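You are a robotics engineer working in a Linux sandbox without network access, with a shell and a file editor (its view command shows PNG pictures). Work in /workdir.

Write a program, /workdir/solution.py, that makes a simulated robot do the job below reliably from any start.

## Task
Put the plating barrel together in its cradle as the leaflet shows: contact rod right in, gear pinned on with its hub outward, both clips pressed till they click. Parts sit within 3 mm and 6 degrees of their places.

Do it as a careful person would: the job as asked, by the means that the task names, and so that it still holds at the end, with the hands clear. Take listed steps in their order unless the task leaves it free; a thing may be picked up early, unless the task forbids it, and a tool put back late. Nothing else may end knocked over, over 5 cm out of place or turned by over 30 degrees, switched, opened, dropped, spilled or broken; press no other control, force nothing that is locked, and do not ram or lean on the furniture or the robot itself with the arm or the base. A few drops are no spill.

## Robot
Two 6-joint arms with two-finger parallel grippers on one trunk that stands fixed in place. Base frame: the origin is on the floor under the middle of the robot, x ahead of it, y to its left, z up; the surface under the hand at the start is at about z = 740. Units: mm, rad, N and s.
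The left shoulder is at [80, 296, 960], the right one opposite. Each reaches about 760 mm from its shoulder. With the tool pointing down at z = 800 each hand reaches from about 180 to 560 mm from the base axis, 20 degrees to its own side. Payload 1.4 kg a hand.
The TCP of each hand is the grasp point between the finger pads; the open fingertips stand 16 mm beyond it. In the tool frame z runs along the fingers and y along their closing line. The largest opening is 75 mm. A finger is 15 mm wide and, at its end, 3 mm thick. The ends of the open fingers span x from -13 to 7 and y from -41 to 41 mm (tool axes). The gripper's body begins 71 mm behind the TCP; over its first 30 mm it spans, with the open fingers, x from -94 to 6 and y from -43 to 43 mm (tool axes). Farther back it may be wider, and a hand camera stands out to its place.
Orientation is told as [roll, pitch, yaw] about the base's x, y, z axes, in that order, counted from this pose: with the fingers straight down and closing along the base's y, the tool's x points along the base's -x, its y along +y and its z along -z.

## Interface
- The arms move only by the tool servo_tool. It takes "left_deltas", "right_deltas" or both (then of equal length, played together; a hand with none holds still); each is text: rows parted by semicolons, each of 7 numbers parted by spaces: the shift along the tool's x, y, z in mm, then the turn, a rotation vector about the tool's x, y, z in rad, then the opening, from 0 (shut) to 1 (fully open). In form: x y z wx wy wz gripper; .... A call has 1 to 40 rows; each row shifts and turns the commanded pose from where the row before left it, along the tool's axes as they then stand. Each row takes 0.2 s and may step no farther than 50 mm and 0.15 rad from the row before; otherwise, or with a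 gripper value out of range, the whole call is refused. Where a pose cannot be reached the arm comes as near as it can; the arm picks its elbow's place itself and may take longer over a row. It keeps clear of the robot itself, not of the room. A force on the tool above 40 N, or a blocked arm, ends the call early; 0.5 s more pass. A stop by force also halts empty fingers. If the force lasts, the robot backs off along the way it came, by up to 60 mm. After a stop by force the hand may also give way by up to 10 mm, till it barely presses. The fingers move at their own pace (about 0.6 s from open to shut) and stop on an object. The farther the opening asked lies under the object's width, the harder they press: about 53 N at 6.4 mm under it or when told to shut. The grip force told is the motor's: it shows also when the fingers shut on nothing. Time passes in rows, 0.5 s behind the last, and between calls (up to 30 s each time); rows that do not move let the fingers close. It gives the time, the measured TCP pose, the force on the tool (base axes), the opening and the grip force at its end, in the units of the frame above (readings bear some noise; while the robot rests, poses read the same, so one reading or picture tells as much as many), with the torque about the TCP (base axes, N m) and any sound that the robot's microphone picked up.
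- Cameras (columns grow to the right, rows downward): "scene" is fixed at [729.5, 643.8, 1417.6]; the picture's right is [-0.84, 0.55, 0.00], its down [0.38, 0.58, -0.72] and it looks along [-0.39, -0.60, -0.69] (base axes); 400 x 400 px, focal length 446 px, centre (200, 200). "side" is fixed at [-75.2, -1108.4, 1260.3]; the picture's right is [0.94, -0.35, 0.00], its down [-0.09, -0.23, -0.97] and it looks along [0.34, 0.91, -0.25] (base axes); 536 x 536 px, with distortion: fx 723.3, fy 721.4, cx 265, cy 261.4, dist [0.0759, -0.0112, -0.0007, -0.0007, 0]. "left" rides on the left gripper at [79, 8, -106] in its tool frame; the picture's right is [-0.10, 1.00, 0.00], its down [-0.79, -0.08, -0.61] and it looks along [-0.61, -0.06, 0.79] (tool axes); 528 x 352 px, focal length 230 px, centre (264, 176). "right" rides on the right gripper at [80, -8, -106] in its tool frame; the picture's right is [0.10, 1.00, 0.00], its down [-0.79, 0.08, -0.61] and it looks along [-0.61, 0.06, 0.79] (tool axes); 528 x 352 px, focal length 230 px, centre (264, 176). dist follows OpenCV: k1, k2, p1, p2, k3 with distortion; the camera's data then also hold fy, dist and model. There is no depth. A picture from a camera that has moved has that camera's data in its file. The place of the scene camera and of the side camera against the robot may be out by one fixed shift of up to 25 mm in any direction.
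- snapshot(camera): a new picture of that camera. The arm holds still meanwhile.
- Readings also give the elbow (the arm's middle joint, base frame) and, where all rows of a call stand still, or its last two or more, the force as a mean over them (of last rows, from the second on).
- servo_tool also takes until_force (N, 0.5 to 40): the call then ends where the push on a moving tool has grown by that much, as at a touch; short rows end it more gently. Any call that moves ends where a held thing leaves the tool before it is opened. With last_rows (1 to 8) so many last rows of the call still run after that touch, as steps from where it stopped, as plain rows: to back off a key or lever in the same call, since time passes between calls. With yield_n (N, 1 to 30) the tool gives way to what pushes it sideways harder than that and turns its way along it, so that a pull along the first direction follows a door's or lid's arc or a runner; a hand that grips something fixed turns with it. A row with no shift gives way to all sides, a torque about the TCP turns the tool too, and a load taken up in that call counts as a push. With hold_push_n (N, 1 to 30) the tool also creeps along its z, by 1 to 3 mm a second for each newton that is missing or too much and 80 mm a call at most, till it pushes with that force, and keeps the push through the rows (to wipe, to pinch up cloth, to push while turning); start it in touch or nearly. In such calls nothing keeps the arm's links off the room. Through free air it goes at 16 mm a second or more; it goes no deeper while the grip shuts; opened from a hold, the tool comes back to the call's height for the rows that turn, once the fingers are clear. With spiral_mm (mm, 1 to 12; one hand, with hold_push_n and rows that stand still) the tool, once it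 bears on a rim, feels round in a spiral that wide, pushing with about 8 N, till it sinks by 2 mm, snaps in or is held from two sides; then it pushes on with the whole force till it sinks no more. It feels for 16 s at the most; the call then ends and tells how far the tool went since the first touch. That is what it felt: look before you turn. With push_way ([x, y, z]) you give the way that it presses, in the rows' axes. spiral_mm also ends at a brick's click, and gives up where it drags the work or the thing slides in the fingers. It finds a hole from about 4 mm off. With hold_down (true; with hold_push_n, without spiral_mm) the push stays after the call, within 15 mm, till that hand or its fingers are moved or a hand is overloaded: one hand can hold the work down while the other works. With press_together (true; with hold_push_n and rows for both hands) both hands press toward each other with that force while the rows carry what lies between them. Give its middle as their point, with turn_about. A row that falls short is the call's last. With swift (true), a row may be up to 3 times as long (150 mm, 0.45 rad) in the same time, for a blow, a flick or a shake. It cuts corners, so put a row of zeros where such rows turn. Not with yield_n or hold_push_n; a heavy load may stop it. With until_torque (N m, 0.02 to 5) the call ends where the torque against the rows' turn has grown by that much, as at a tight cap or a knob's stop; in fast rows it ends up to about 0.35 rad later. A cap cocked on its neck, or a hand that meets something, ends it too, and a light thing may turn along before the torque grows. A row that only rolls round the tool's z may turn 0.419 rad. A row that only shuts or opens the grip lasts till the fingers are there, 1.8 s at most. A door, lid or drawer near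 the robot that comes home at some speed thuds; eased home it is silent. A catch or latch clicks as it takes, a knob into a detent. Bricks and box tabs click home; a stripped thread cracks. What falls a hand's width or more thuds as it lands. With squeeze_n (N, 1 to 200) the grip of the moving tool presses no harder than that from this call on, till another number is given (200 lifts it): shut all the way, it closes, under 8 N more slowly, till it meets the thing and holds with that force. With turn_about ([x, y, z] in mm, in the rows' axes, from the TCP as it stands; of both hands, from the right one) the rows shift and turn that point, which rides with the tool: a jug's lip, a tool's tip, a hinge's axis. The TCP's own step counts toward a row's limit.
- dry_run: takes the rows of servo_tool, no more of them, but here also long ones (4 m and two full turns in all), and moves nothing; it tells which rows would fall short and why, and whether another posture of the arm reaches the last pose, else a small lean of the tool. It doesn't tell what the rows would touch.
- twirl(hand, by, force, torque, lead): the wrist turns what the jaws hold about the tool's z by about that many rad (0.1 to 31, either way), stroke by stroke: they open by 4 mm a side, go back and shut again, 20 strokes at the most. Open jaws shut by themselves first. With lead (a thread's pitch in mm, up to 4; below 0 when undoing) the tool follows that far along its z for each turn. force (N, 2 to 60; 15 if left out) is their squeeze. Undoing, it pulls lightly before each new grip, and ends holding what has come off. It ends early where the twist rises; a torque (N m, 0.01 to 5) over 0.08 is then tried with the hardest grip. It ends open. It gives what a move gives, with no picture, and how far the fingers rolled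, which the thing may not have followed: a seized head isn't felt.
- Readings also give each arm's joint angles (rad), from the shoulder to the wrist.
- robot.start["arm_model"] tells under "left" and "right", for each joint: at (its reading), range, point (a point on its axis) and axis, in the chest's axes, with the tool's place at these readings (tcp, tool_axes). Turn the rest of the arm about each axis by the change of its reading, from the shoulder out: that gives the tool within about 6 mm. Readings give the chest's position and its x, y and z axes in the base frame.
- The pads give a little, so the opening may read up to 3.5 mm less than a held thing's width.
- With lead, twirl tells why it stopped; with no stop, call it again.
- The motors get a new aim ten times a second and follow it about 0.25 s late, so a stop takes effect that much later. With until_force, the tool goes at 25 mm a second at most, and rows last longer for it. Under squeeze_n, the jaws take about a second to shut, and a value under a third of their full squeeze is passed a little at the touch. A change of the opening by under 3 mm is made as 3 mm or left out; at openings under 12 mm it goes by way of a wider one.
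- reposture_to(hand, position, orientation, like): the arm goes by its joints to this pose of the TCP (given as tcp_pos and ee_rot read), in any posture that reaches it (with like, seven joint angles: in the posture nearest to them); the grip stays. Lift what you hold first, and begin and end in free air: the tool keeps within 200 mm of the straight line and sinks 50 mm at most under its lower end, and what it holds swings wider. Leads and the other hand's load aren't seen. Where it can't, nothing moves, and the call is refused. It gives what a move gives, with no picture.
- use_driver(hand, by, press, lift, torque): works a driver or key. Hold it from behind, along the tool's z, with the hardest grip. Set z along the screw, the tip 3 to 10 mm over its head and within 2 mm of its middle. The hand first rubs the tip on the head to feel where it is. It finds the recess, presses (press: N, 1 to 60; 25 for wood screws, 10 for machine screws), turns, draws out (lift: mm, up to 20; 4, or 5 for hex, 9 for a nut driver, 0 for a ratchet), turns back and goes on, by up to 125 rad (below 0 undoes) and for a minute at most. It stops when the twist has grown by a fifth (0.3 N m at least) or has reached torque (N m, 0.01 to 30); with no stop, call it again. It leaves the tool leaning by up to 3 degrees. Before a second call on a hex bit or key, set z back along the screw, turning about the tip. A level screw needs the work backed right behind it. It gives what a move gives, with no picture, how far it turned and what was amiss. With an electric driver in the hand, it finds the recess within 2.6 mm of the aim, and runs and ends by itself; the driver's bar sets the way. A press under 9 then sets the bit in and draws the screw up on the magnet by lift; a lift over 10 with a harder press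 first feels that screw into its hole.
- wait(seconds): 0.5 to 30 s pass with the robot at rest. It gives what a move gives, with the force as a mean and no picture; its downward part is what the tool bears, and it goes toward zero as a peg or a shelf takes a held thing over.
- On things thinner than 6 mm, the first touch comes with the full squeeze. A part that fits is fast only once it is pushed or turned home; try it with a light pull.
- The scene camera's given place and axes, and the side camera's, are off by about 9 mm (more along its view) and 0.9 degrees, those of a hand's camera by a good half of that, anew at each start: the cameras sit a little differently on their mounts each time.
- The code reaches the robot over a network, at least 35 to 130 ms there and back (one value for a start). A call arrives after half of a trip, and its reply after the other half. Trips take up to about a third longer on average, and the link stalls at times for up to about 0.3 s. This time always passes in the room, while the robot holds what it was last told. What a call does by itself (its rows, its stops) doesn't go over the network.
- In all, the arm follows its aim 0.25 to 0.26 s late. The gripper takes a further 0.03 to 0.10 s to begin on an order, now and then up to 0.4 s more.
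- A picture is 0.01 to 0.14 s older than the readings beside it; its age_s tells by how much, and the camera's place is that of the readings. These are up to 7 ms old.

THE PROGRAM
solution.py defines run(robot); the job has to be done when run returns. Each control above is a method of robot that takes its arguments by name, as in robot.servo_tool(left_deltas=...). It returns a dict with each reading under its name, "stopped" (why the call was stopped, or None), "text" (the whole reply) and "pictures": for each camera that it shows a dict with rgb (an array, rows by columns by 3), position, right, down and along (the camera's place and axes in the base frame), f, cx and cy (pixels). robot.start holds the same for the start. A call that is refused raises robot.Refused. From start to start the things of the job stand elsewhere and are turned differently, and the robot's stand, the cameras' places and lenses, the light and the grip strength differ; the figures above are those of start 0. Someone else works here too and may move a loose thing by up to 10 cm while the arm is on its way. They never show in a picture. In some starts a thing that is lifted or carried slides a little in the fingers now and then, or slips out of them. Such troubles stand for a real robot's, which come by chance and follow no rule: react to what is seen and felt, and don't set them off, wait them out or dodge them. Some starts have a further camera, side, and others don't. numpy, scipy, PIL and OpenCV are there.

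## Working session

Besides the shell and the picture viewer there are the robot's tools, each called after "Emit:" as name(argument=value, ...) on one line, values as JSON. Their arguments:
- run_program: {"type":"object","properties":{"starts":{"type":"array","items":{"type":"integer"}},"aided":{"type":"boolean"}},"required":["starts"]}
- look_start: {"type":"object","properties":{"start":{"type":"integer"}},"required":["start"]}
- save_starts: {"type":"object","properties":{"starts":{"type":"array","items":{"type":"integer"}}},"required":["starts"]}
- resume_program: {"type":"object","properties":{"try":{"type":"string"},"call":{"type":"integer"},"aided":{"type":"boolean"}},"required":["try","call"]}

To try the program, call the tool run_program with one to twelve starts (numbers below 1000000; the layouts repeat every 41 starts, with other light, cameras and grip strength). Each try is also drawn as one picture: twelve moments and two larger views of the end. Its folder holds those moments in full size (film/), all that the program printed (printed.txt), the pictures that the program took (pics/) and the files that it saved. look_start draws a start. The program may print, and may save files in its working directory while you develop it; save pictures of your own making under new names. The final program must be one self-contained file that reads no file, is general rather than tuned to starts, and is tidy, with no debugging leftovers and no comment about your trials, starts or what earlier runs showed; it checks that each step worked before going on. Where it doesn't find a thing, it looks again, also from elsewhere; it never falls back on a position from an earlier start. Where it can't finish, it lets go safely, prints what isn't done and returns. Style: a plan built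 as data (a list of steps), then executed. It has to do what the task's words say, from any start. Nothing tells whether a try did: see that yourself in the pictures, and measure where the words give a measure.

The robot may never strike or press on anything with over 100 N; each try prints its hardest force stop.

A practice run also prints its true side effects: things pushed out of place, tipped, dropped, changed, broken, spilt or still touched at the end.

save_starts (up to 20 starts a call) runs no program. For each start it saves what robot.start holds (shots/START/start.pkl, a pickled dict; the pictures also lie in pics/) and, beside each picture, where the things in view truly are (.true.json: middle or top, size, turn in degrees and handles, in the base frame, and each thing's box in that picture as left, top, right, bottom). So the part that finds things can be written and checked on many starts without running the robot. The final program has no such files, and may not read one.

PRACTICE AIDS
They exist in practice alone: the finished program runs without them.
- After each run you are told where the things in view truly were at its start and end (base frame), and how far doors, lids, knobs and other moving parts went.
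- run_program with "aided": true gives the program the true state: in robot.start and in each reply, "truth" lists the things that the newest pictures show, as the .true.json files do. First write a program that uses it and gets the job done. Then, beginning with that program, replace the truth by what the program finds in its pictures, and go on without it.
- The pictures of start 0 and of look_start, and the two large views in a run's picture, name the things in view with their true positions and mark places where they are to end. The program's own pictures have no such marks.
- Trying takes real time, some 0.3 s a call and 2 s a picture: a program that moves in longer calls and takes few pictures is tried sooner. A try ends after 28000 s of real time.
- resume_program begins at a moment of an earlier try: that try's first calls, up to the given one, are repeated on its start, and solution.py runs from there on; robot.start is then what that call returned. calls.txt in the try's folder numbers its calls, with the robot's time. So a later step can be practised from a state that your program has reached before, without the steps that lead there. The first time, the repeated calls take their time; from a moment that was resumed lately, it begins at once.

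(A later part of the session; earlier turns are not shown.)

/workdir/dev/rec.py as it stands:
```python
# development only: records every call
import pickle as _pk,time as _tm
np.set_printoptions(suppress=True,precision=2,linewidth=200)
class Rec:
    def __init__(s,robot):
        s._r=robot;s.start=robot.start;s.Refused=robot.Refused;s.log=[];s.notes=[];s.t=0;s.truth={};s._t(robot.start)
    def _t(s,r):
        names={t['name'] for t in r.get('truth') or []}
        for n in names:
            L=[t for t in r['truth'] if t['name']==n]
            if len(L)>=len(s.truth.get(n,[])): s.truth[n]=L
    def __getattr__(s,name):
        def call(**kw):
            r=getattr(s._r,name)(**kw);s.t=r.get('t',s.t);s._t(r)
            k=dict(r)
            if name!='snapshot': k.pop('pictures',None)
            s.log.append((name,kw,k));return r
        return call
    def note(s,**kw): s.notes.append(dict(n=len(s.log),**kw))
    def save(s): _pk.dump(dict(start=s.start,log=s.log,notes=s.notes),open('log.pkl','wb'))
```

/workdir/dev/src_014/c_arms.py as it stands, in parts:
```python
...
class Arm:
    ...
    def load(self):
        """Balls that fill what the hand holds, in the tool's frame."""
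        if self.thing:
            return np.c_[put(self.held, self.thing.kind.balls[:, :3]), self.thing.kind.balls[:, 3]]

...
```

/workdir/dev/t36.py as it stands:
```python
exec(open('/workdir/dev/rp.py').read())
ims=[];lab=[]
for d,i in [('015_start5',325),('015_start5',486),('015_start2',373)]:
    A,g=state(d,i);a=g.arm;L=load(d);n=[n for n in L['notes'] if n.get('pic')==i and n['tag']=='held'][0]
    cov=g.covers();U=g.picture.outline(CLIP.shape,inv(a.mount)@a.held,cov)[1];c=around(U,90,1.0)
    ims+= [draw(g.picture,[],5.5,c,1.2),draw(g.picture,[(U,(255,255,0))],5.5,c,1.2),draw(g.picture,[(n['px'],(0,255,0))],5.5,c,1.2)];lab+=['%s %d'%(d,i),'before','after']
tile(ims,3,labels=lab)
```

View /workdir/v/m.png

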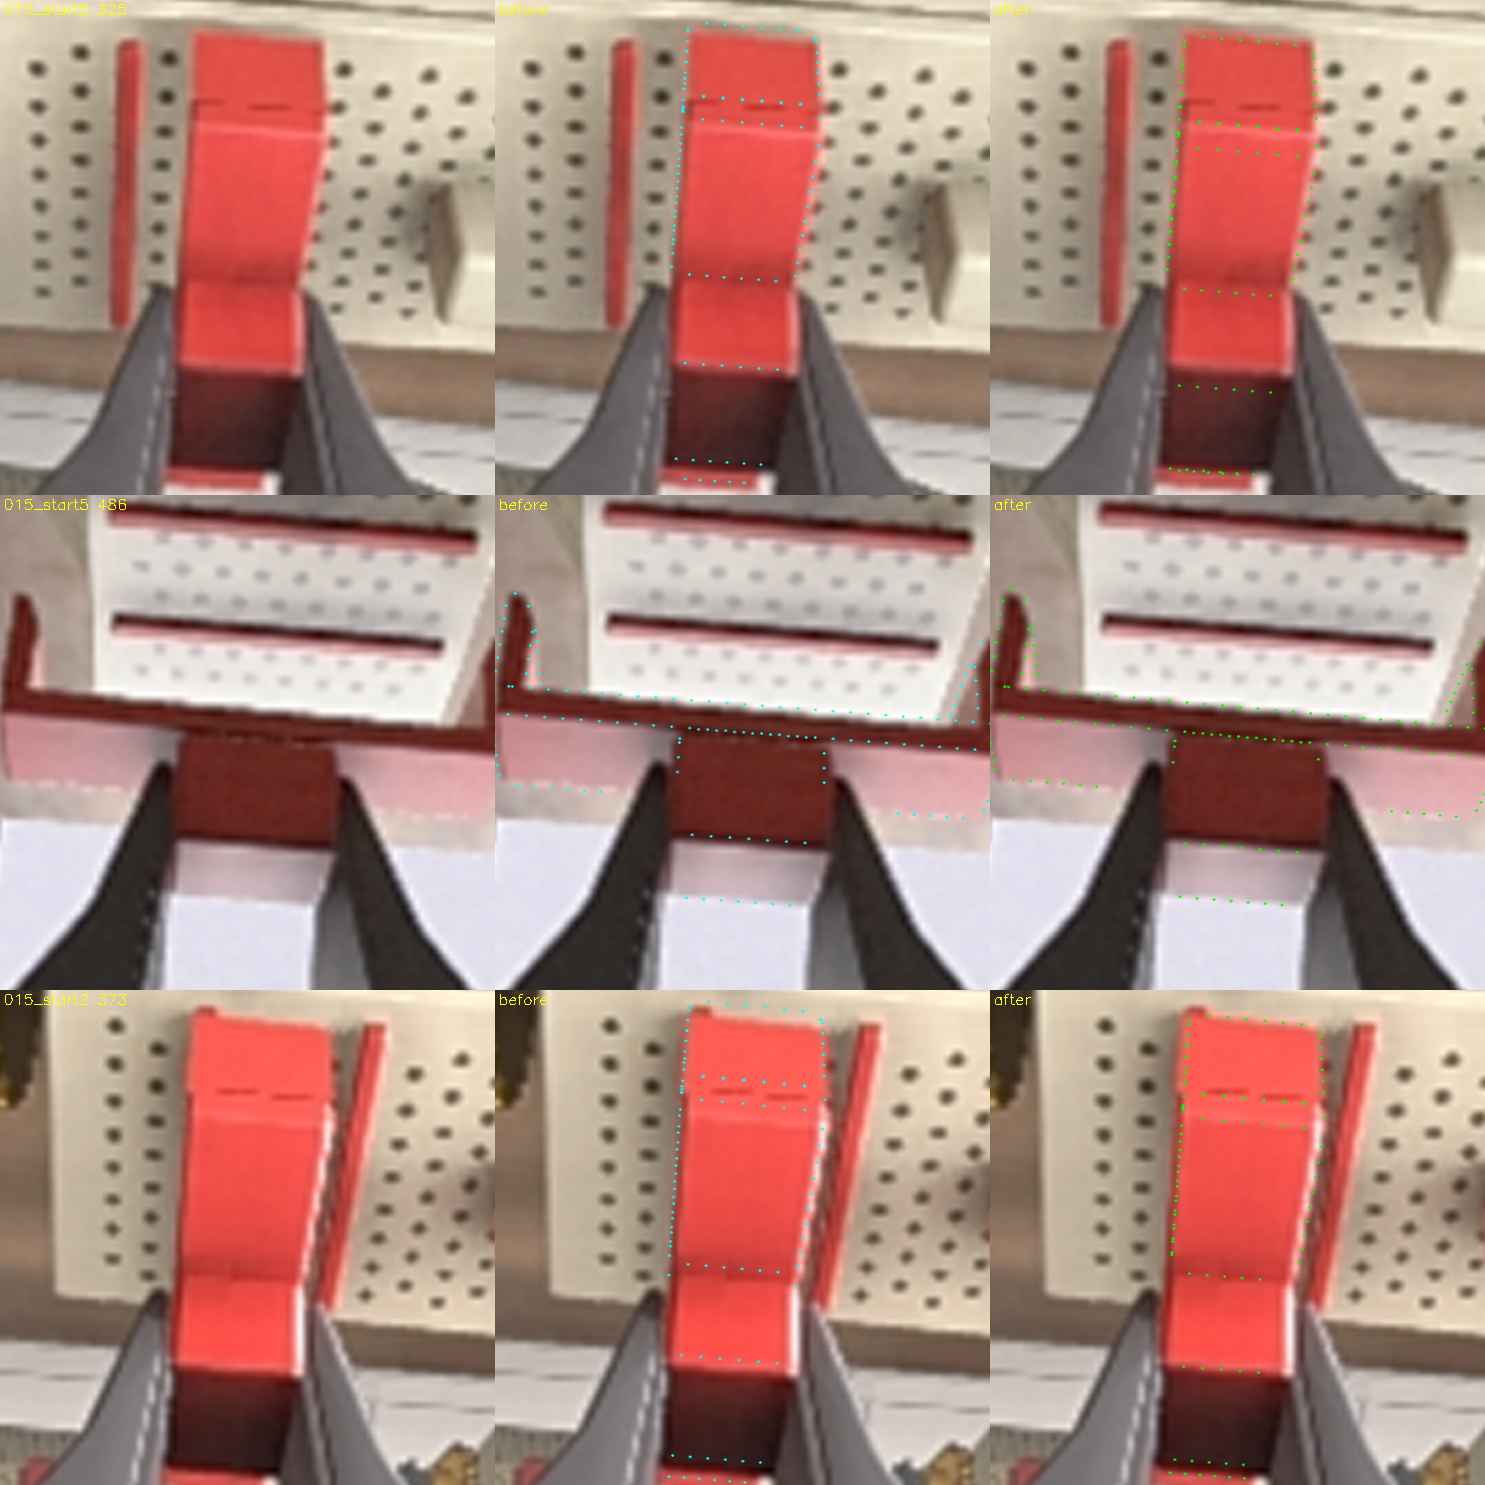

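```bash
cd /workdir && export OMP_NUM_THREADS=1 && sed -n '/STEP 3/,/STEP 4/p' runs/015_start2/trace.txt | grep -v "advance False" | cut -c1-150 && sed -i "s/for d,i in \[.*\]:/for d,i in eval(sys.argv[1]):/; s/CLIP.shape/a.thing.kind.shape/" dev/t36.py && python dev/t36.py "[('015_start2',262),('015_start2',298),('015_start22',63)][:2]" && python - <<'E'
import pickle,numpy as np
L=pickle.load(open('/workdir/runs/015_start2/log.pkl','rb'))
for i,(n,kw,r) in enumerate(L['log']):
    if n=='snapshot' and 220<i<325:
        print(i,[(t['name'][-4:],t['centre'],t.get('yaw'),t.get('tilt')) for t in r.get('truth',[]) if 'pin' in t['name'] or 'drum' in t['name']])
E
```

```text
220  496s STEP 3 pin through the shaft
222  499s locate pin 0.49 [-68 -192 -61] [-8.2  1.6  0.5]
222  499s choose right detour merit 1.9 width 13 lean 30 spot cpu 58
224  511s  pregrasp q 0.44 [0.0 0.5 0.2][0.0 0.2 0.0] [-8.   2.1  0.5]
231  520s  lower 0.1 miss [-0.4 0.8 -0.1] F [-1 -0 2]
232  521s  grip 0 -> 11.3
235  530s  held 0.58 tip [0.1 0.7 -1.0] turn [0.5 1.9 1.0] w 11.2
242  538s  lower 0.7 miss [0.5 -0.2 -0.7] F [-2 -1 5]
244  540s  grip 31 -> 31.1
247  545s locate pin 0.44 [-79 -202 -61] [-9.3 -0.6  1. ]
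247  545s choose right direct merit 1.7 width 13 lean 36 spot cpu 63
250  561s  pregrasp q 0.41 [0.3 -1.8 0.2][2.1 0.0 -0.0] [-7.8  0.3  0.6]
257  569s  lower 0.1 miss [-0.6 -0.3 -0.1] F [-0 0 2]
258  570s  grip 0 -> 11.3
262  582s   move 35:34.3[-1.4 -0.7]F2 x2 aside [0.0 0.0 0.0] trim [0.7 0.9 0.7]
263  582s  held 0.40 tip [-3.6 -0.1 -9.0] turn [0.1 -10.1 0.2] w 11.3
263  582s  drum 0.56/183  mouth [-3.1 0.2 -0.2] [-0.4 0.3 -0.1]
266  587s   move 29:28.4[-0.1 -0.7]F2 x3 aside [0.0 0.0 0.0] trim [2.3 1.7 3.2]
267  587s  drum 0.53/198  mouth [-4.1 2.7 0.5] [-0.2 0.3 0.0]
272  593s   move 27:26.4[1.1 -0.8]F3 x5 aside [0.0 0.0 0.0] trim [0.4 5.9 4.8]
278  599s   move 29:26.2[0.9 -0.9]F-2 x2 aside [0.0 2.4 0.0] trim [-3.1 6.8 4.9]
284  606s   move 29:29.1[-2.9 3.1]F-3 x2 aside [0.0 -2.4 0.0] trim [-2.8 4.7 4.9]
290  613s   move 29:31.7[-0.1 0.2]F-2 x1 aside [2.4 0.0 0.0] trim [0.2 0.4 5.0]
294  617s   move 29:33.9[0.1 0.2]F-3 x2 aside [-2.4 0.0 0.0] trim [0.0 0.4 5.2]
298  622s   move 35:38.8[0.0 0.5]F-2 x2 aside [0.0 0.0 0.0] trim [0.2 0.5 2.6]
299  622s  held 0.38 tip [0.2 -0.0 0.5] turn [0.0 0.4 0.1] w 11.5
299  622s  drum 0.53/221  mouth [-3.8 2.3 0.5] [-0.3 0.2 0.0]
301  629s  drum 0.51/285  mouth [-1.3 0.3 -0.9] [0.1 -0.2 0.2]
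303  637s  drum 0.69/230  mouth [-1.5 0.9 -0.8] [-0.3 0.3 -0.0]
305  647s  watch 0.40/26[-0.9 0.3 0.4] 0.49/24[0.4 0.6 0.7] tip [0.0 6.2 -2.8] turn [5.7 -0.3 0.3]
310  653s   move 27:28.0[-0.1 0.2]F0 x5 aside [0.0 0.0 0.0] trim [-0.0 0.3 -0.7]
318  661s  advance True 25:26.9[-0.7 0.1]F2 22:23.9[-0.8 -0.6]F1 20:22.0[0.6 -0.1]F3 17:18.6[0.3 -0.6]F2 15:16.1[-0.1 -0.2]F2 7:8.3[-0.6 -0.3]F2 3:4.7
319  662s  push True -3:-1.0[-0.5 -0.4]F4
321  665s  grip 32 -> 31.5
324  673s  drum 0.53/68  mouth [-2.5 1.3 -0.9] [-0.6 0.2 0.0]
324  673s inspect True q 0.57 [-0.3 -0.0 -0.8] [0.4 -0.6 0.0] [([-2.0, -110.0, 5.0], 174.0, 0)]
324  673s STEP 4 door onto the collar
221 [(' pin', [381.0, -192.0, 746.0], 85.0, 90), ('drum', [444.0, -12.0, 814.0], -90.0, 0)]
223 [(' pin', [381.0, -192.0, 746.0], 85.0, 90), ('drum', [444.0, -12.0, 814.0], -90.0, 0)]
234 [(' pin', [370.0, -204.0, 789.0], -154.0, 93), ('drum', [444.0, -12.0, 814.0], -90.0, 0)]
246 [(' pin', [371.0, -200.0, 746.0], -153.0, 90), ('drum', [444.0, -12.0, 814.0], -90.0, 0)]
249 [(' pin', [371.0, -200.0, 746.0], -153.0, 90), ('drum', [444.0, -12.0, 814.0], -90.0, 0)]
262 [(' pin', [446.0, -111.0, 846.0], 176.0, 2), ('drum', [444.0, -12.0, 814.0], -90.0, 0)]
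266 [(' pin', [445.0, -107.0, 838.0], 176.0, 12), ('drum', [444.0, -12.0, 814.0], -90.0, 0)]
298 [(' pin', [444.0, -106.0, 849.0], 175.0, 7), ('drum', [444.0, -12.0, 814.0], -90.0, 0)]
300 [(' pin', [442.0, -105.0, 848.0], 175.0, 6), ('drum', [444.0, -12.0, 814.0], -90.0, 0)]
302 [(' pin', [442.0, -105.0, 848.0], 175.0, 6), ('drum', [444.0, -12.0, 814.0], -90.0, 0)]
323 [(' pin', [443.0, -110.0, 813.0], 174.0, 0), ('drum', [444.0, -12.0, 814.0], -90.0, 0)]
```

View /workdir/v/m.png

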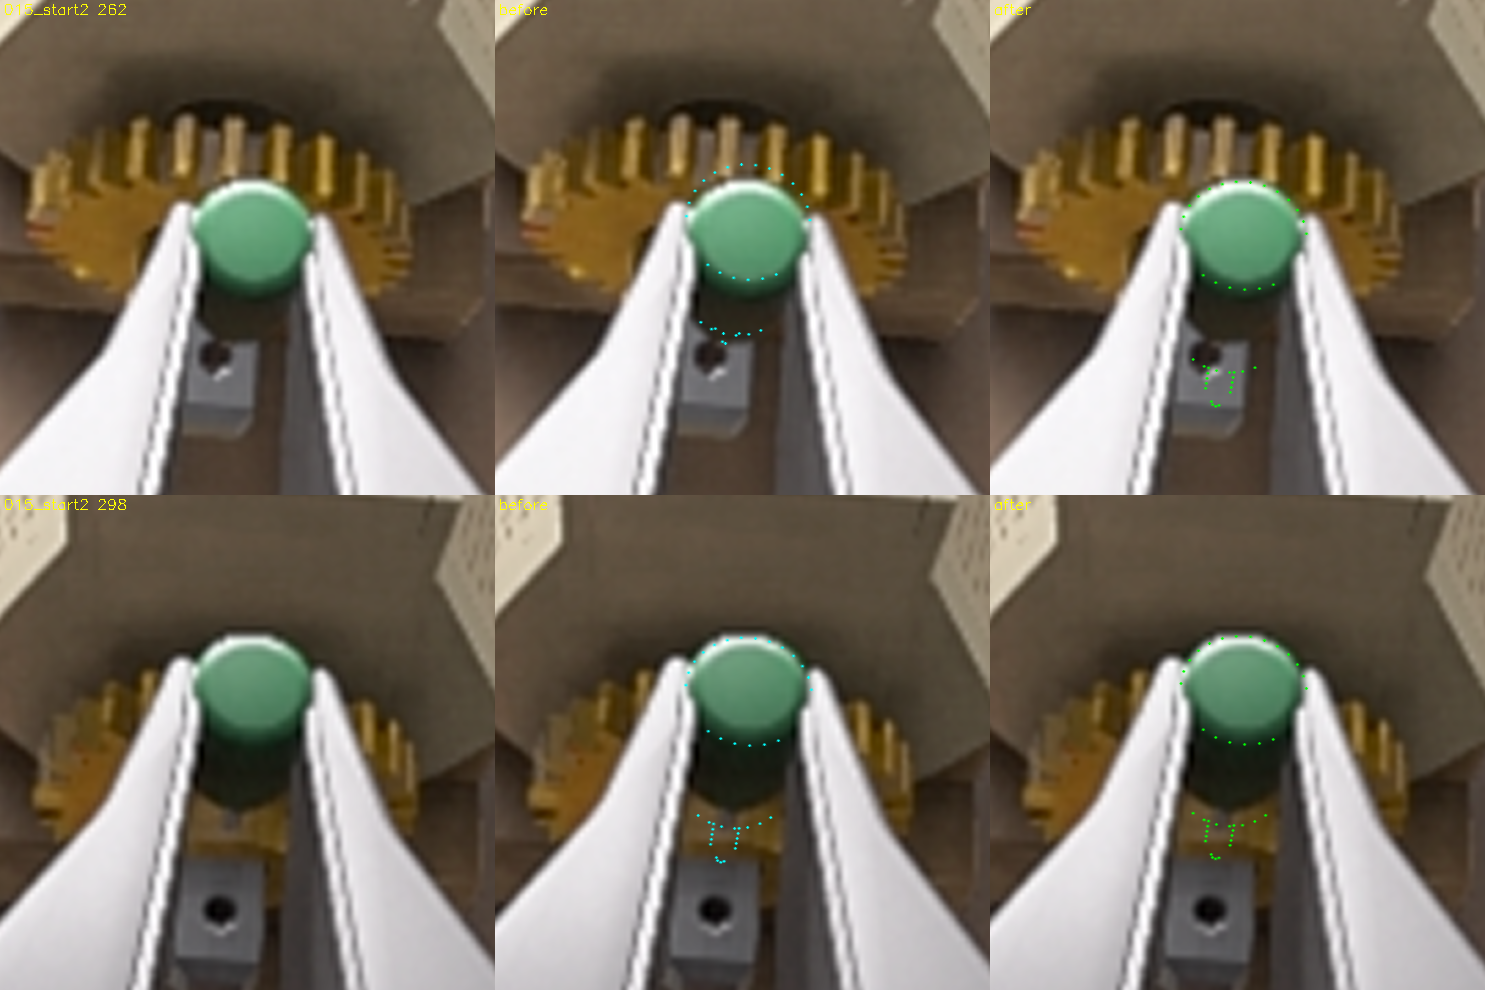

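```bash
cd /workdir; cp -r src dev/src_015 2>/dev/null; ls src dev; wc -l src/*; df -h /workdir | tail -1; cat dev/mk.sh
```

```text
dev:
__pycache__
cal.py
cal4.pkl
cal_drum.py
cal_drum0.py
cal_grip.py
cal_grip2.py
cal_grip3.py
cu.py
drum1.pkl
dump.py
dx_left.pkl
dx_right.pkl
env.py
fake.py
fake2.py
find.py
g0.pkl
g1.pkl
kin.py
lab.py
layouts.py
mk.sh
mont.py
mt3.pkl
ov.py
pshape.py
rec.py
roc.py
rp.py
shapes.py
src_013
src_014
src_015
sub.py
t1.py
t10.py
t11.py
t12.py
t13.py
t14.py
t15.py
t16.py
t17.py
t18.py
t19.py
t2.py
t20.py
t21.py
t22.py
t23.py
t24.py
t25.py
t26.py
t27.py
t28.py
t29.py
t3.py
t30.py
t31.py
t32.py
t33.py
t34.py
t35.py
t36.py
t4.py
t5.py
t6.py
t7.py
t8.py
t9.py
told.py
vis.py
x1.py
x2.py
x3.py
x4.py

src:
a_geometry.py
b_vision.py
c_arms.py
d_shapes.py
d_things.py
e_motion.py
f_sight.py
g_look.py
h_plan.py
i_handle.py
j_assemble.py
   174 src/a_geometry.py
   244 src/b_vision.py
   113 src/c_arms.py
   139 src/d_shapes.py
   150 src/d_things.py
   168 src/e_motion.py
   143 src/f_sight.py
   294 src/g_look.py
   112 src/h_plan.py
   129 src/i_handle.py
   319 src/j_assemble.py
  1985 total
/dev/vda        252G  3.3G   78G   4% /
#!/bin/bash
# usage: mk.sh extra.py  -> dev build of solution.py
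cd /workdir; cat src/*.py dev/rec.py "$@" > solution.py; python -m py_compile solution.py
```

```bash
cd /workdir; cat src/a_geometry.py src/b_vision.py
```

```text
import itertools
from dataclasses import dataclass

import cv2
import numpy as np
from scipy.optimize import least_squares
from scipy.spatial import ConvexHull
from scipy.spatial.transform import Rotation

HANDS = ("left", "right")
DEG = np.pi / 180
EX, EY, EZ = np.eye(3)


# ---------------------------------------------------------------- geometry

def unit(v):
    v = np.asarray(v, float)
    return v / (np.linalg.norm(v, axis=-1, keepdims=True) + 1e-12)


def shift(x, y=None, z=None):
    p = np.asarray(x, float) if y is None else np.stack(np.broadcast_arrays(x, y, z), -1)
    M = np.tile(np.eye(4), p.shape[:-1] + (1, 1))
    M[..., :3, 3] = p
    return M


def spin(axis, angle):
    """The turn about axis 0, 1 or 2; like most helpers here it also takes whole arrays."""
    M = np.tile(np.eye(4), np.shape(angle) + (1, 1))
    i, j = (axis + 1) % 3, (axis + 2) % 3
    M[..., i, i] = M[..., j, j] = np.cos(angle)
    M[..., j, i] = np.sin(angle)
    M[..., i, j] = -M[..., j, i]
    return M


def frame(axes, origin):
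    M = shift(origin)
    M[..., :3, :3] = Rotation.from_matrix(axes).as_matrix()
    return M


def twist(x):
    x = np.asarray(x, float)
    M = shift(x[..., :3])
    M[..., :3, :3] = Rotation.from_rotvec(x[..., 3:]).as_matrix()
    return M


def untwist(M):
    return np.concatenate([M[..., :3, 3], Rotation.from_matrix(M[..., :3, :3]).as_rotvec()], -1)


def inv(M):
    out = np.zeros_like(M)
    out[..., :3, :3] = np.swapaxes(M[..., :3, :3], -1, -2)
    out[..., :3, 3:] = -out[..., :3, :3] @ M[..., :3, 3:]
    out[..., 3, 3] = 1
    return out


def put(M, points):
    return np.asarray(points, float) @ np.swapaxes(M[..., :3, :3], -1, -2) + (
        M[..., None, :3, 3] if M.ndim > 2 else M[:3, 3])


def gap(A, B):
    """Distance and angle between two poses."""
    chord = np.linalg.norm(A[..., :3, :3] - B[..., :3, :3], axis=(-1, -2))
    return np.linalg.norm(A[..., :3, 3] - B[..., :3, 3], axis=-1), 2 * np.arcsin(np.minimum(1, chord / np.sqrt(8)))


def between(A, B, steps):
    return A @ twist(np.outer(np.arange(1, steps + 1) / steps, untwist(inv(A) @ B)))


def combos(*values):
    return [np.ravel(g) for g in np.meshgrid(*values, indexing="ij")]


def circle(centre, axis, radius, n):
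    axis = unit(axis)
    u = unit(np.cross(axis, EZ if abs(axis[2]) < 0.9 else EX))
    t = np.arange(n) * 2 * np.pi / n
    return centre + radius * (np.outer(np.cos(t), u) + np.outer(np.sin(t), np.cross(axis, u)))


def corners(x, y, z):
    return np.array(list(itertools.product(x, y, z)), float)


def faces(points):
    planes = ConvexHull(points).equations
    return planes[np.unique(np.round(planes, 3), axis=0, return_index=True)[1]]


def bound(points):
    """The middle and the radius of a ball around the points."""
    middle = (points.min(0) + points.max(0)) / 2
    return np.r_[middle, np.linalg.norm(points - middle, axis=1).max()]


def sure(*deviations):
    return np.diag(1 / np.array(deviations, float) ** 2)


def turned(information, M):
    """What is known of a pose in an outer frame, told in the frame M."""
    R = np.kron(np.eye(2), M[:3, :3])
    R[:3, 3:] = np.cross(M[:3, 3], M[:3, :3].T).T
    return R.T @ information @ R


def about(point, M):
    """The move M, carried out about a point."""
    return shift(point) @ M @ shift(-np.asarray(point, float))


def spread_out(points, n):
    """n of the points, far from each other."""
    chosen, far = [], np.linalg.norm(points - points.mean(0), axis=1)
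    for _ in range(n):
        chosen.append(points[far.argmax()])
        near = np.linalg.norm(points - chosen[-1], axis=1)
        far = near if len(chosen) == 1 else np.minimum(far, near)
    return np.array(chosen)


HERE = np.eye(4)
DOWN = spin(1, np.pi)


# ---------------------------------------------------------------- arm kinematics
# A posture: the shoulder's yaw, three pitches (shoulder, elbow, wrist), the wrist's side swing and its roll.

LOW = np.array([-2.55, -1.536, -1.536, -3.107, -1.536, -2.06])
HIGH = np.array([2.55, 2.059, 1.483, -0.035, 1.536, 2.06])
LINKS = shift([(0, 0, 0), (20, 0, 0), (0, 0, 264), (245, 0, 60), (0, 0, -74), (0, 0, 0)])
AXES = (2, 1, 1, 1, 0, 2)
FLANGE = DOWN @ shift(44, 0, 166.3)


def chain(base, posture):
    """The frames of the six joints and of the tool."""
    frames = [base]
    for k in range(6):
        frames.append(frames[-1] @ LINKS[k] @ spin(AXES[k], posture[..., k]))
    return frames[1:] + [frames[-1] @ FLANGE]


def solve(base, tool):
    """The posture for a tool pose, and by how many radians it stays inside the joints' ranges."""
    wrist = inv(base) @ tool @ inv(FLANGE)
    x, y, z = np.moveaxis(wrist[..., :3, 3], -1, 0)
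    yaw = np.arctan2(y, x)
    R = spin(2, -yaw) @ wrist
    pitch = np.arctan2(R[..., 0, 2], R[..., 2, 2])
    swing = -np.arcsin(np.clip(R[..., 1, 2], -1, 1))
    roll = np.arctan2(R[..., 1, 0], R[..., 1, 1])
    out, up = np.hypot(x, y) - 20 + 74 * np.sin(pitch), z + 74 * np.cos(pitch)
    upper, fore = 264, np.hypot(245, 60)
    cosine = (out ** 2 + up ** 2 - upper ** 2 - fore ** 2) / (2 * upper * fore)
    bend = np.arccos(np.clip(cosine, -1, 1))
    shoulder = np.arctan2(out, up) - np.arctan2(fore * np.sin(bend), upper + fore * np.cos(bend))
    elbow = bend - np.arctan2(245, 60)
    posture = np.stack([yaw, shoulder, elbow, pitch - shoulder - elbow, swing, roll], -1)
    room = np.minimum(posture - LOW, HIGH - posture).min(-1)
    return posture, np.minimum(room, 0.6 * (bend - 0.22))


def read_pose(reply, hand):
    return frame(Rotation.from_euler("xyz", reply[hand + "_ee_rot"]).as_matrix(), reply[hand + "_tcp_pos"]) @ DOWN
# ---------------------------------------------------------------- shapes, and fitting them to pictures

class Shape:
    """A thing as convex solids, with points along the edges that a camera can see."""

    def __init__(self, step):
        self.step = step
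        self.points, self.tangents, self.weights = np.zeros((0, 3)), np.zeros((0, 3)), np.zeros(0)
        self.hulls, self.solids, self.rounds, self.bounds = [], [], [], np.zeros((0, 4))

    def add(self, points, tangents, weight):
        self.points = np.vstack([self.points, points])
        self.tangents = np.vstack([self.tangents, unit(tangents)])
        self.weights = np.r_[self.weights, np.full(len(points), weight)]

    def path(self, points, weight=1.0, shut=False):
        points = np.array(points, float)
        for a, b in zip(points, np.roll(points, -1, 0) if shut else points[1:]):
            length = np.linalg.norm(b - a)
            n = max(1, round((length - 2) / self.step))
            along = 0.5 + ((np.arange(n) + 0.5) / n - 0.5) * max(0, 1 - 2 / length)
            self.add(a + np.outer(along, b - a), np.tile(b - a, (n, 1)), weight)

    def ring(self, centre, axis, radius, weight=1.0):
        points = circle(np.array(centre, float), axis, radius, max(8, round(6.3 * radius / self.step)))
        self.add(points, np.cross(axis, points - centre), weight)

    def solid(self, points):
        points = np.array(points, float)
        self.hulls.append(points)
        self.solids.append(faces(points))
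        self.bounds = np.vstack([self.bounds, bound(points)])

    def prism(self, near, far, weight=1.0):
        self.solid(np.vstack([near, far]))
        if weight:
            self.path(near, weight, True)
            self.path(far, weight, True)
            for edge in zip(near, far):
                self.path(edge, weight)

    def box(self, x, y, z, weight=1.0):
        base = [(x[0], y[0]), (x[1], y[0]), (x[1], y[1]), (x[0], y[1])]
        self.prism([(*p, z[0]) for p in base], [(*p, z[1]) for p in base], weight)

    def soft_box(self, x, y, z, radius, weight=1.0):
        """A box with rounded edges, of which only the outline is trusted."""
        inner = corners(*[(low + radius, high - radius) for low, high in (x, y, z)])
        self.solid((inner[:, None] + radius * unit(corners(*[(-1, 0, 1)] * 3))).reshape(-1, 3))
        self.rounds += [(a, b, (radius, radius), weight * 25 / np.linalg.norm(a - b))
                        for a, b in itertools.combinations(inner, 2) if (a != b).sum() == 1]

    def round(self, a, b, radii, rims=(1, 1), weight=1.0):
        a, b = np.array(a, float), np.array(b, float)
        self.solid(np.vstack([circle(a, b - a, radii[0], 16), circle(b, b - a, radii[1], 16)]))
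        for centre, radius, rim in zip((a, b), radii, rims):
            if rim:
                self.ring(centre, b - a, radius, rim)
        if weight:
            self.rounds.append((a, b, radii, weight))

    def edges(self, eye):
        """The sharp edges, and the outlines of the round solids as seen from there."""
        points, tangents, weights = [self.points], [self.tangents], [self.weights]
        for a, b, (ra, rb), weight in self.rounds:
            axis = unit(b - a)
            toward = eye - a - axis * ((eye - a) @ axis)
            lean = min(0.99, (ra + rb) / 2 / (np.linalg.norm(toward) + 1e-9))
            n = max(2, round(np.linalg.norm(b - a) / self.step))
            for sign in (1, -1):
                out = lean * unit(toward) + sign * np.sqrt(1 - lean ** 2) * np.cross(axis, unit(toward))
                side = b + rb * out - a - ra * out
                points.append(a + ra * out + np.outer((np.arange(n) + 0.5) / n, side))
                tangents.append(np.tile(unit(side), (n, 1)))
                weights.append(np.full(n, weight))
        return np.vstack(points), np.vstack(tangents), np.concatenate(weights)

    def hides(self, eye, points, grow=-0.15):
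        hidden = np.zeros(len(points), bool)
        if not (len(points) and self.solids):
            return hidden
        target = bound(points)
        line, middles = target[:3] - eye, self.bounds[:, :3] - eye
        along = np.clip(middles @ line / (line @ line), 0, 1)
        near = np.linalg.norm(middles - np.outer(along, line), axis=1) < self.bounds[:, 3] + target[3] + 2 * abs(grow)
        for planes in itertools.compress(self.solids, near):
            slope = (points - eye) @ planes[:, :3].T
            at = (grow - planes[:, :3] @ eye - planes[:, 3]) / np.where(np.abs(slope) < 1e-9, 1e-9, slope)
            hidden |= np.where(slope < 0, at, 0).max(1) < np.where(slope >= 0, at, 1).min(1).clip(max=1)
        return hidden


class Lens:
    """What a hand camera would see. A view takes a shape into the camera's frame."""

    def __init__(self, data):
        self.focal = data["f"]
        self.centre = np.array([data["cx"], data["cy"]]) - 0.5
        self.size = np.array(data["rgb"].shape[1::-1])

    def project(self, points):
        return points[..., :2] / np.maximum(points[..., 2:], 1) * self.focal + self.centre

    def rays(self, pixels):
        return np.c_[(pixels - self.centre) / self.focal, np.ones(len(pixels))]

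    def open_to(self, points, covers):
        """Which points lie in the picture, clear of the covers: (shape, view, growth) each."""
        pixels = self.project(points)
        seen = (points[:, 2] > 15) & (pixels > 2).all(1) & (pixels < self.size - 3).all(1)
        for shape, view, grow in covers:
            back = inv(view)
            seen[seen] = ~shape.hides(back[:3, 3], put(back, points[seen]), grow)
        return seen

    def outline(self, shape, view, covers=()):
        """The edge points in sight, with their pixels, their normals in the picture and their weights."""
        points, tangents, weights = shape.edges(inv(view)[:3, 3])
        seen = self.open_to(put(view, points), [(shape, view, -0.15), *covers])
        points, pixels = points[seen], self.project(put(view, points[seen]))
        run = self.project(put(view, points + tangents[seen])) - pixels
        spacing = np.minimum(1, np.linalg.norm(run, axis=1) * shape.step / 3)
        return points, pixels, unit(run[:, ::-1] * [-1, 1]), weights[seen] * spacing

    def slopes(self, view, points, normals):
        """How far edge points move along their normals as the shape shifts and turns in its own frame."""
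        at = put(view, points)
        push = (self.focal / at[:, 2:] * np.c_[normals, -(normals * at[:, :2]).sum(1) / at[:, 2]]) @ view[:3, :3]
        return np.c_[push, np.cross(points, push)]


TINTS = {"red": lambda warm, sun: (warm > 0.3) & (warm > 1.6 * sun + 0.45),
         "yellow": lambda warm, sun: (sun > 0.3) & (sun > 1.3 * warm + 0.15),
         "green": lambda warm, sun: (warm < -0.18) & (sun > -0.07),
         "blue": lambda warm, sun: (warm < -0.1) & (sun < -0.1) & (warm + sun < -0.33),
         "grey": lambda warm, sun: (warm < 0.08) & (sun < 0.02),
         "cream": lambda warm, sun: (np.abs(warm) < 0.075) & (np.abs(sun - 0.02) < 0.09) & (sun > warm - 0.065)}


class Picture(Lens):
    GAMMA = 2.4

    def __init__(self, data):
        super().__init__(data)
        self.rgb = data["rgb"].astype(np.float32)
        self.linear = cv2.GaussianBlur((self.rgb / 255 + 0.05) ** self.GAMMA, (0, 0), 0.6)
        red, green, blue = np.log(cv2.GaussianBlur(self.rgb, (0, 0), 0.7) + 8).transpose(2, 0, 1)
        self.chroma = np.dstack([red - green, green - blue])
        self.maps = {}

    def tinted(self, tint, cast):
        """Where the picture has this tint; cast is the chroma that this camera gives the drum's cream."""
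        if tint not in self.maps:
            warm, sun = (self.chroma - cast).transpose(2, 0, 1)
            self.maps[tint] = TINTS[tint](warm, sun)
        return self.maps[tint]

    def at(self, image, pixels):
        column, row = np.moveaxis(np.clip(np.round(pixels).astype(int), 0, self.size - 1), -1, 0)
        return image[row, column]

    def edge_maps(self, spread):
        """For eight directions: how much of such an edge lies near each pixel."""
        if spread not in self.maps:
            smooth = cv2.GaussianBlur(self.rgb, (0, 0), 0.85)
            gain = 0.25 / np.sqrt(20 + smooth.mean(2, keepdims=True))
            gx, gy = cv2.Sobel(smooth, -1, 1, 0) * gain, cv2.Sobel(smooth, -1, 0, 1) * gain
            xx, xy, yy = (gx * gx).sum(2), (gx * gy).sum(2), (gy * gy).sum(2)
            disc = cv2.getStructuringElement(cv2.MORPH_ELLIPSE, (2 * int(spread) + 1,) * 2)
            maps = []
            for angle in np.arange(8) * np.pi / 8:
                c, s = float(np.cos(angle)), float(np.sin(angle))
                power = c * c * xx + 2 * c * s * xy + s * s * yy
                edge = (power / (xx + yy + 1e-6)) ** 6 * power / (power + 3)
                maps.append(cv2.GaussianBlur(cv2.dilate(edge, disc), (0, 0), 0.6 * spread))
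            self.maps[spread] = (255 * np.array(maps)).round().astype(np.uint8)
        return self.maps[spread]

    def agreement(self, pixels, normals, weights, spread):
        """How well each of many placings of an outline lies on the picture's edges."""
        direction = np.round(np.arctan2(normals[:, 1], normals[:, 0]) * 8 / np.pi).astype(int) % 8
        at = np.round(pixels).astype(int)
        inside = ((at >= 0) & (at < self.size)).all(-1)
        found = self.edge_maps(spread)[direction, at[..., 1] * inside, at[..., 0] * inside]
        return np.where(inside, found, 25).astype(np.float32) @ weights / (255 * weights.sum())

    def crossings(self, pixels, normals, reach):
        """The steps in colour along each normal: where they lie and how clear they are."""
        along = np.arange(-reach - 1, reach + 1.01, 0.5)
        lines = pixels[:, None] + along[:, None] * normals[:, None]
        beside = (normals[:, ::-1] * [1, -1])[:, None]
        light = sum(cv2.remap(self.linear, (lines + k * beside).astype(np.float32), None, cv2.INTER_LINEAR,
                              borderMode=cv2.BORDER_REPLICATE) for k in (-1, 0, 1)) / 3
        step = np.linalg.norm(light[:, 2:] - light[:, :-2], axis=2)
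        a, b, c = step[:, :-2], step[:, 1:-1], step[:, 2:]
        peak = (b > a) & (b >= c)
        shown = 255 * light ** (1 / self.GAMMA)
        height = peak * 0.6 * np.linalg.norm(shown[:, 4:] - shown[:, :-4], axis=2) / np.sqrt(8 + shown[:, 2:-2].mean(2))
        clear = height ** 2 / (height ** 2 + 1) * np.minimum(1, height / (0.5 * height.max(1, keepdims=True) + 1e-9))
        return along[2:-2] + 0.25 * peak * (a - c) / np.minimum(a - 2 * b + c, -1e-9), clear

    def search(self, shape, view, moves, covers=(), spread=1.5, keep=3):
        """The views that suit best among those made by these moves in the camera's frame."""
        points, _, normals, weights = self.outline(shape, view, covers)
        if len(points) < 6:
            return []
        few = slice(None, None, 1 + len(points) // 160)
        points = put(view, points[few]).astype(np.float32)
        marks = np.concatenate([self.agreement(self.project(put(some, points)), normals[few], weights[few], spread)
                                for some in np.array_split(moves, 1 + len(moves) // 2000)])
        middles = self.project(put(moves, points.mean(0)[None])[:, 0])
        found = []
        for _ in range(keep):
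            best = marks.argmax()
            found.append(moves[best] @ view)
            marks[np.abs(middles - middles[best]).max(1) < 2 * spread] = -1
        return found


class Fit:
    """A shape's view, fitted to the edges in a picture (or in a list of pictures that share it)."""

    def __init__(self, shape, pictures, covers, guess, expected, prior, blurs):
        self.pose, self.information, self.quality, self.amount = guess, np.zeros((6, 6)), 0.0, 0.0
        pictures = pictures if isinstance(pictures, list) else [pictures]
        for blur in blurs:
            points, pixels, normals, weights = pictures[0].outline(shape, self.pose, covers)
            if len(points) < 6:
                self.quality = 0.0
                return
            found = [picture.crossings(pixels, normals, max(2.5, np.ceil(2 * blur))) for picture in pictures]
            places, clear = map(np.concatenate, zip(*found))
            slopes = np.tile(pictures[0].slopes(self.pose, points, normals), (len(pictures), 1))
            weights = np.tile(weights, len(pictures))
            off, move, rows = untwist(inv(expected) @ self.pose), np.zeros(6), np.arange(len(weights))
            for _ in range(3):
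                match = clear / (1 + ((places - (slopes @ move)[:, None]) / blur) ** 2) ** 2
                best = match.argmax(1)
                trust = weights * match[rows, best] / (0.25 + blur ** 2 / 2)
                self.information = slopes.T @ (slopes * trust[:, None])
                move = np.linalg.solve(self.information + prior, slopes.T @ (trust * places[rows, best]) - prior @ off)
            self.pose = self.pose @ twist(move)
            self.amount = weights.sum()
            self.quality = weights @ match[rows, best] / self.amount
```

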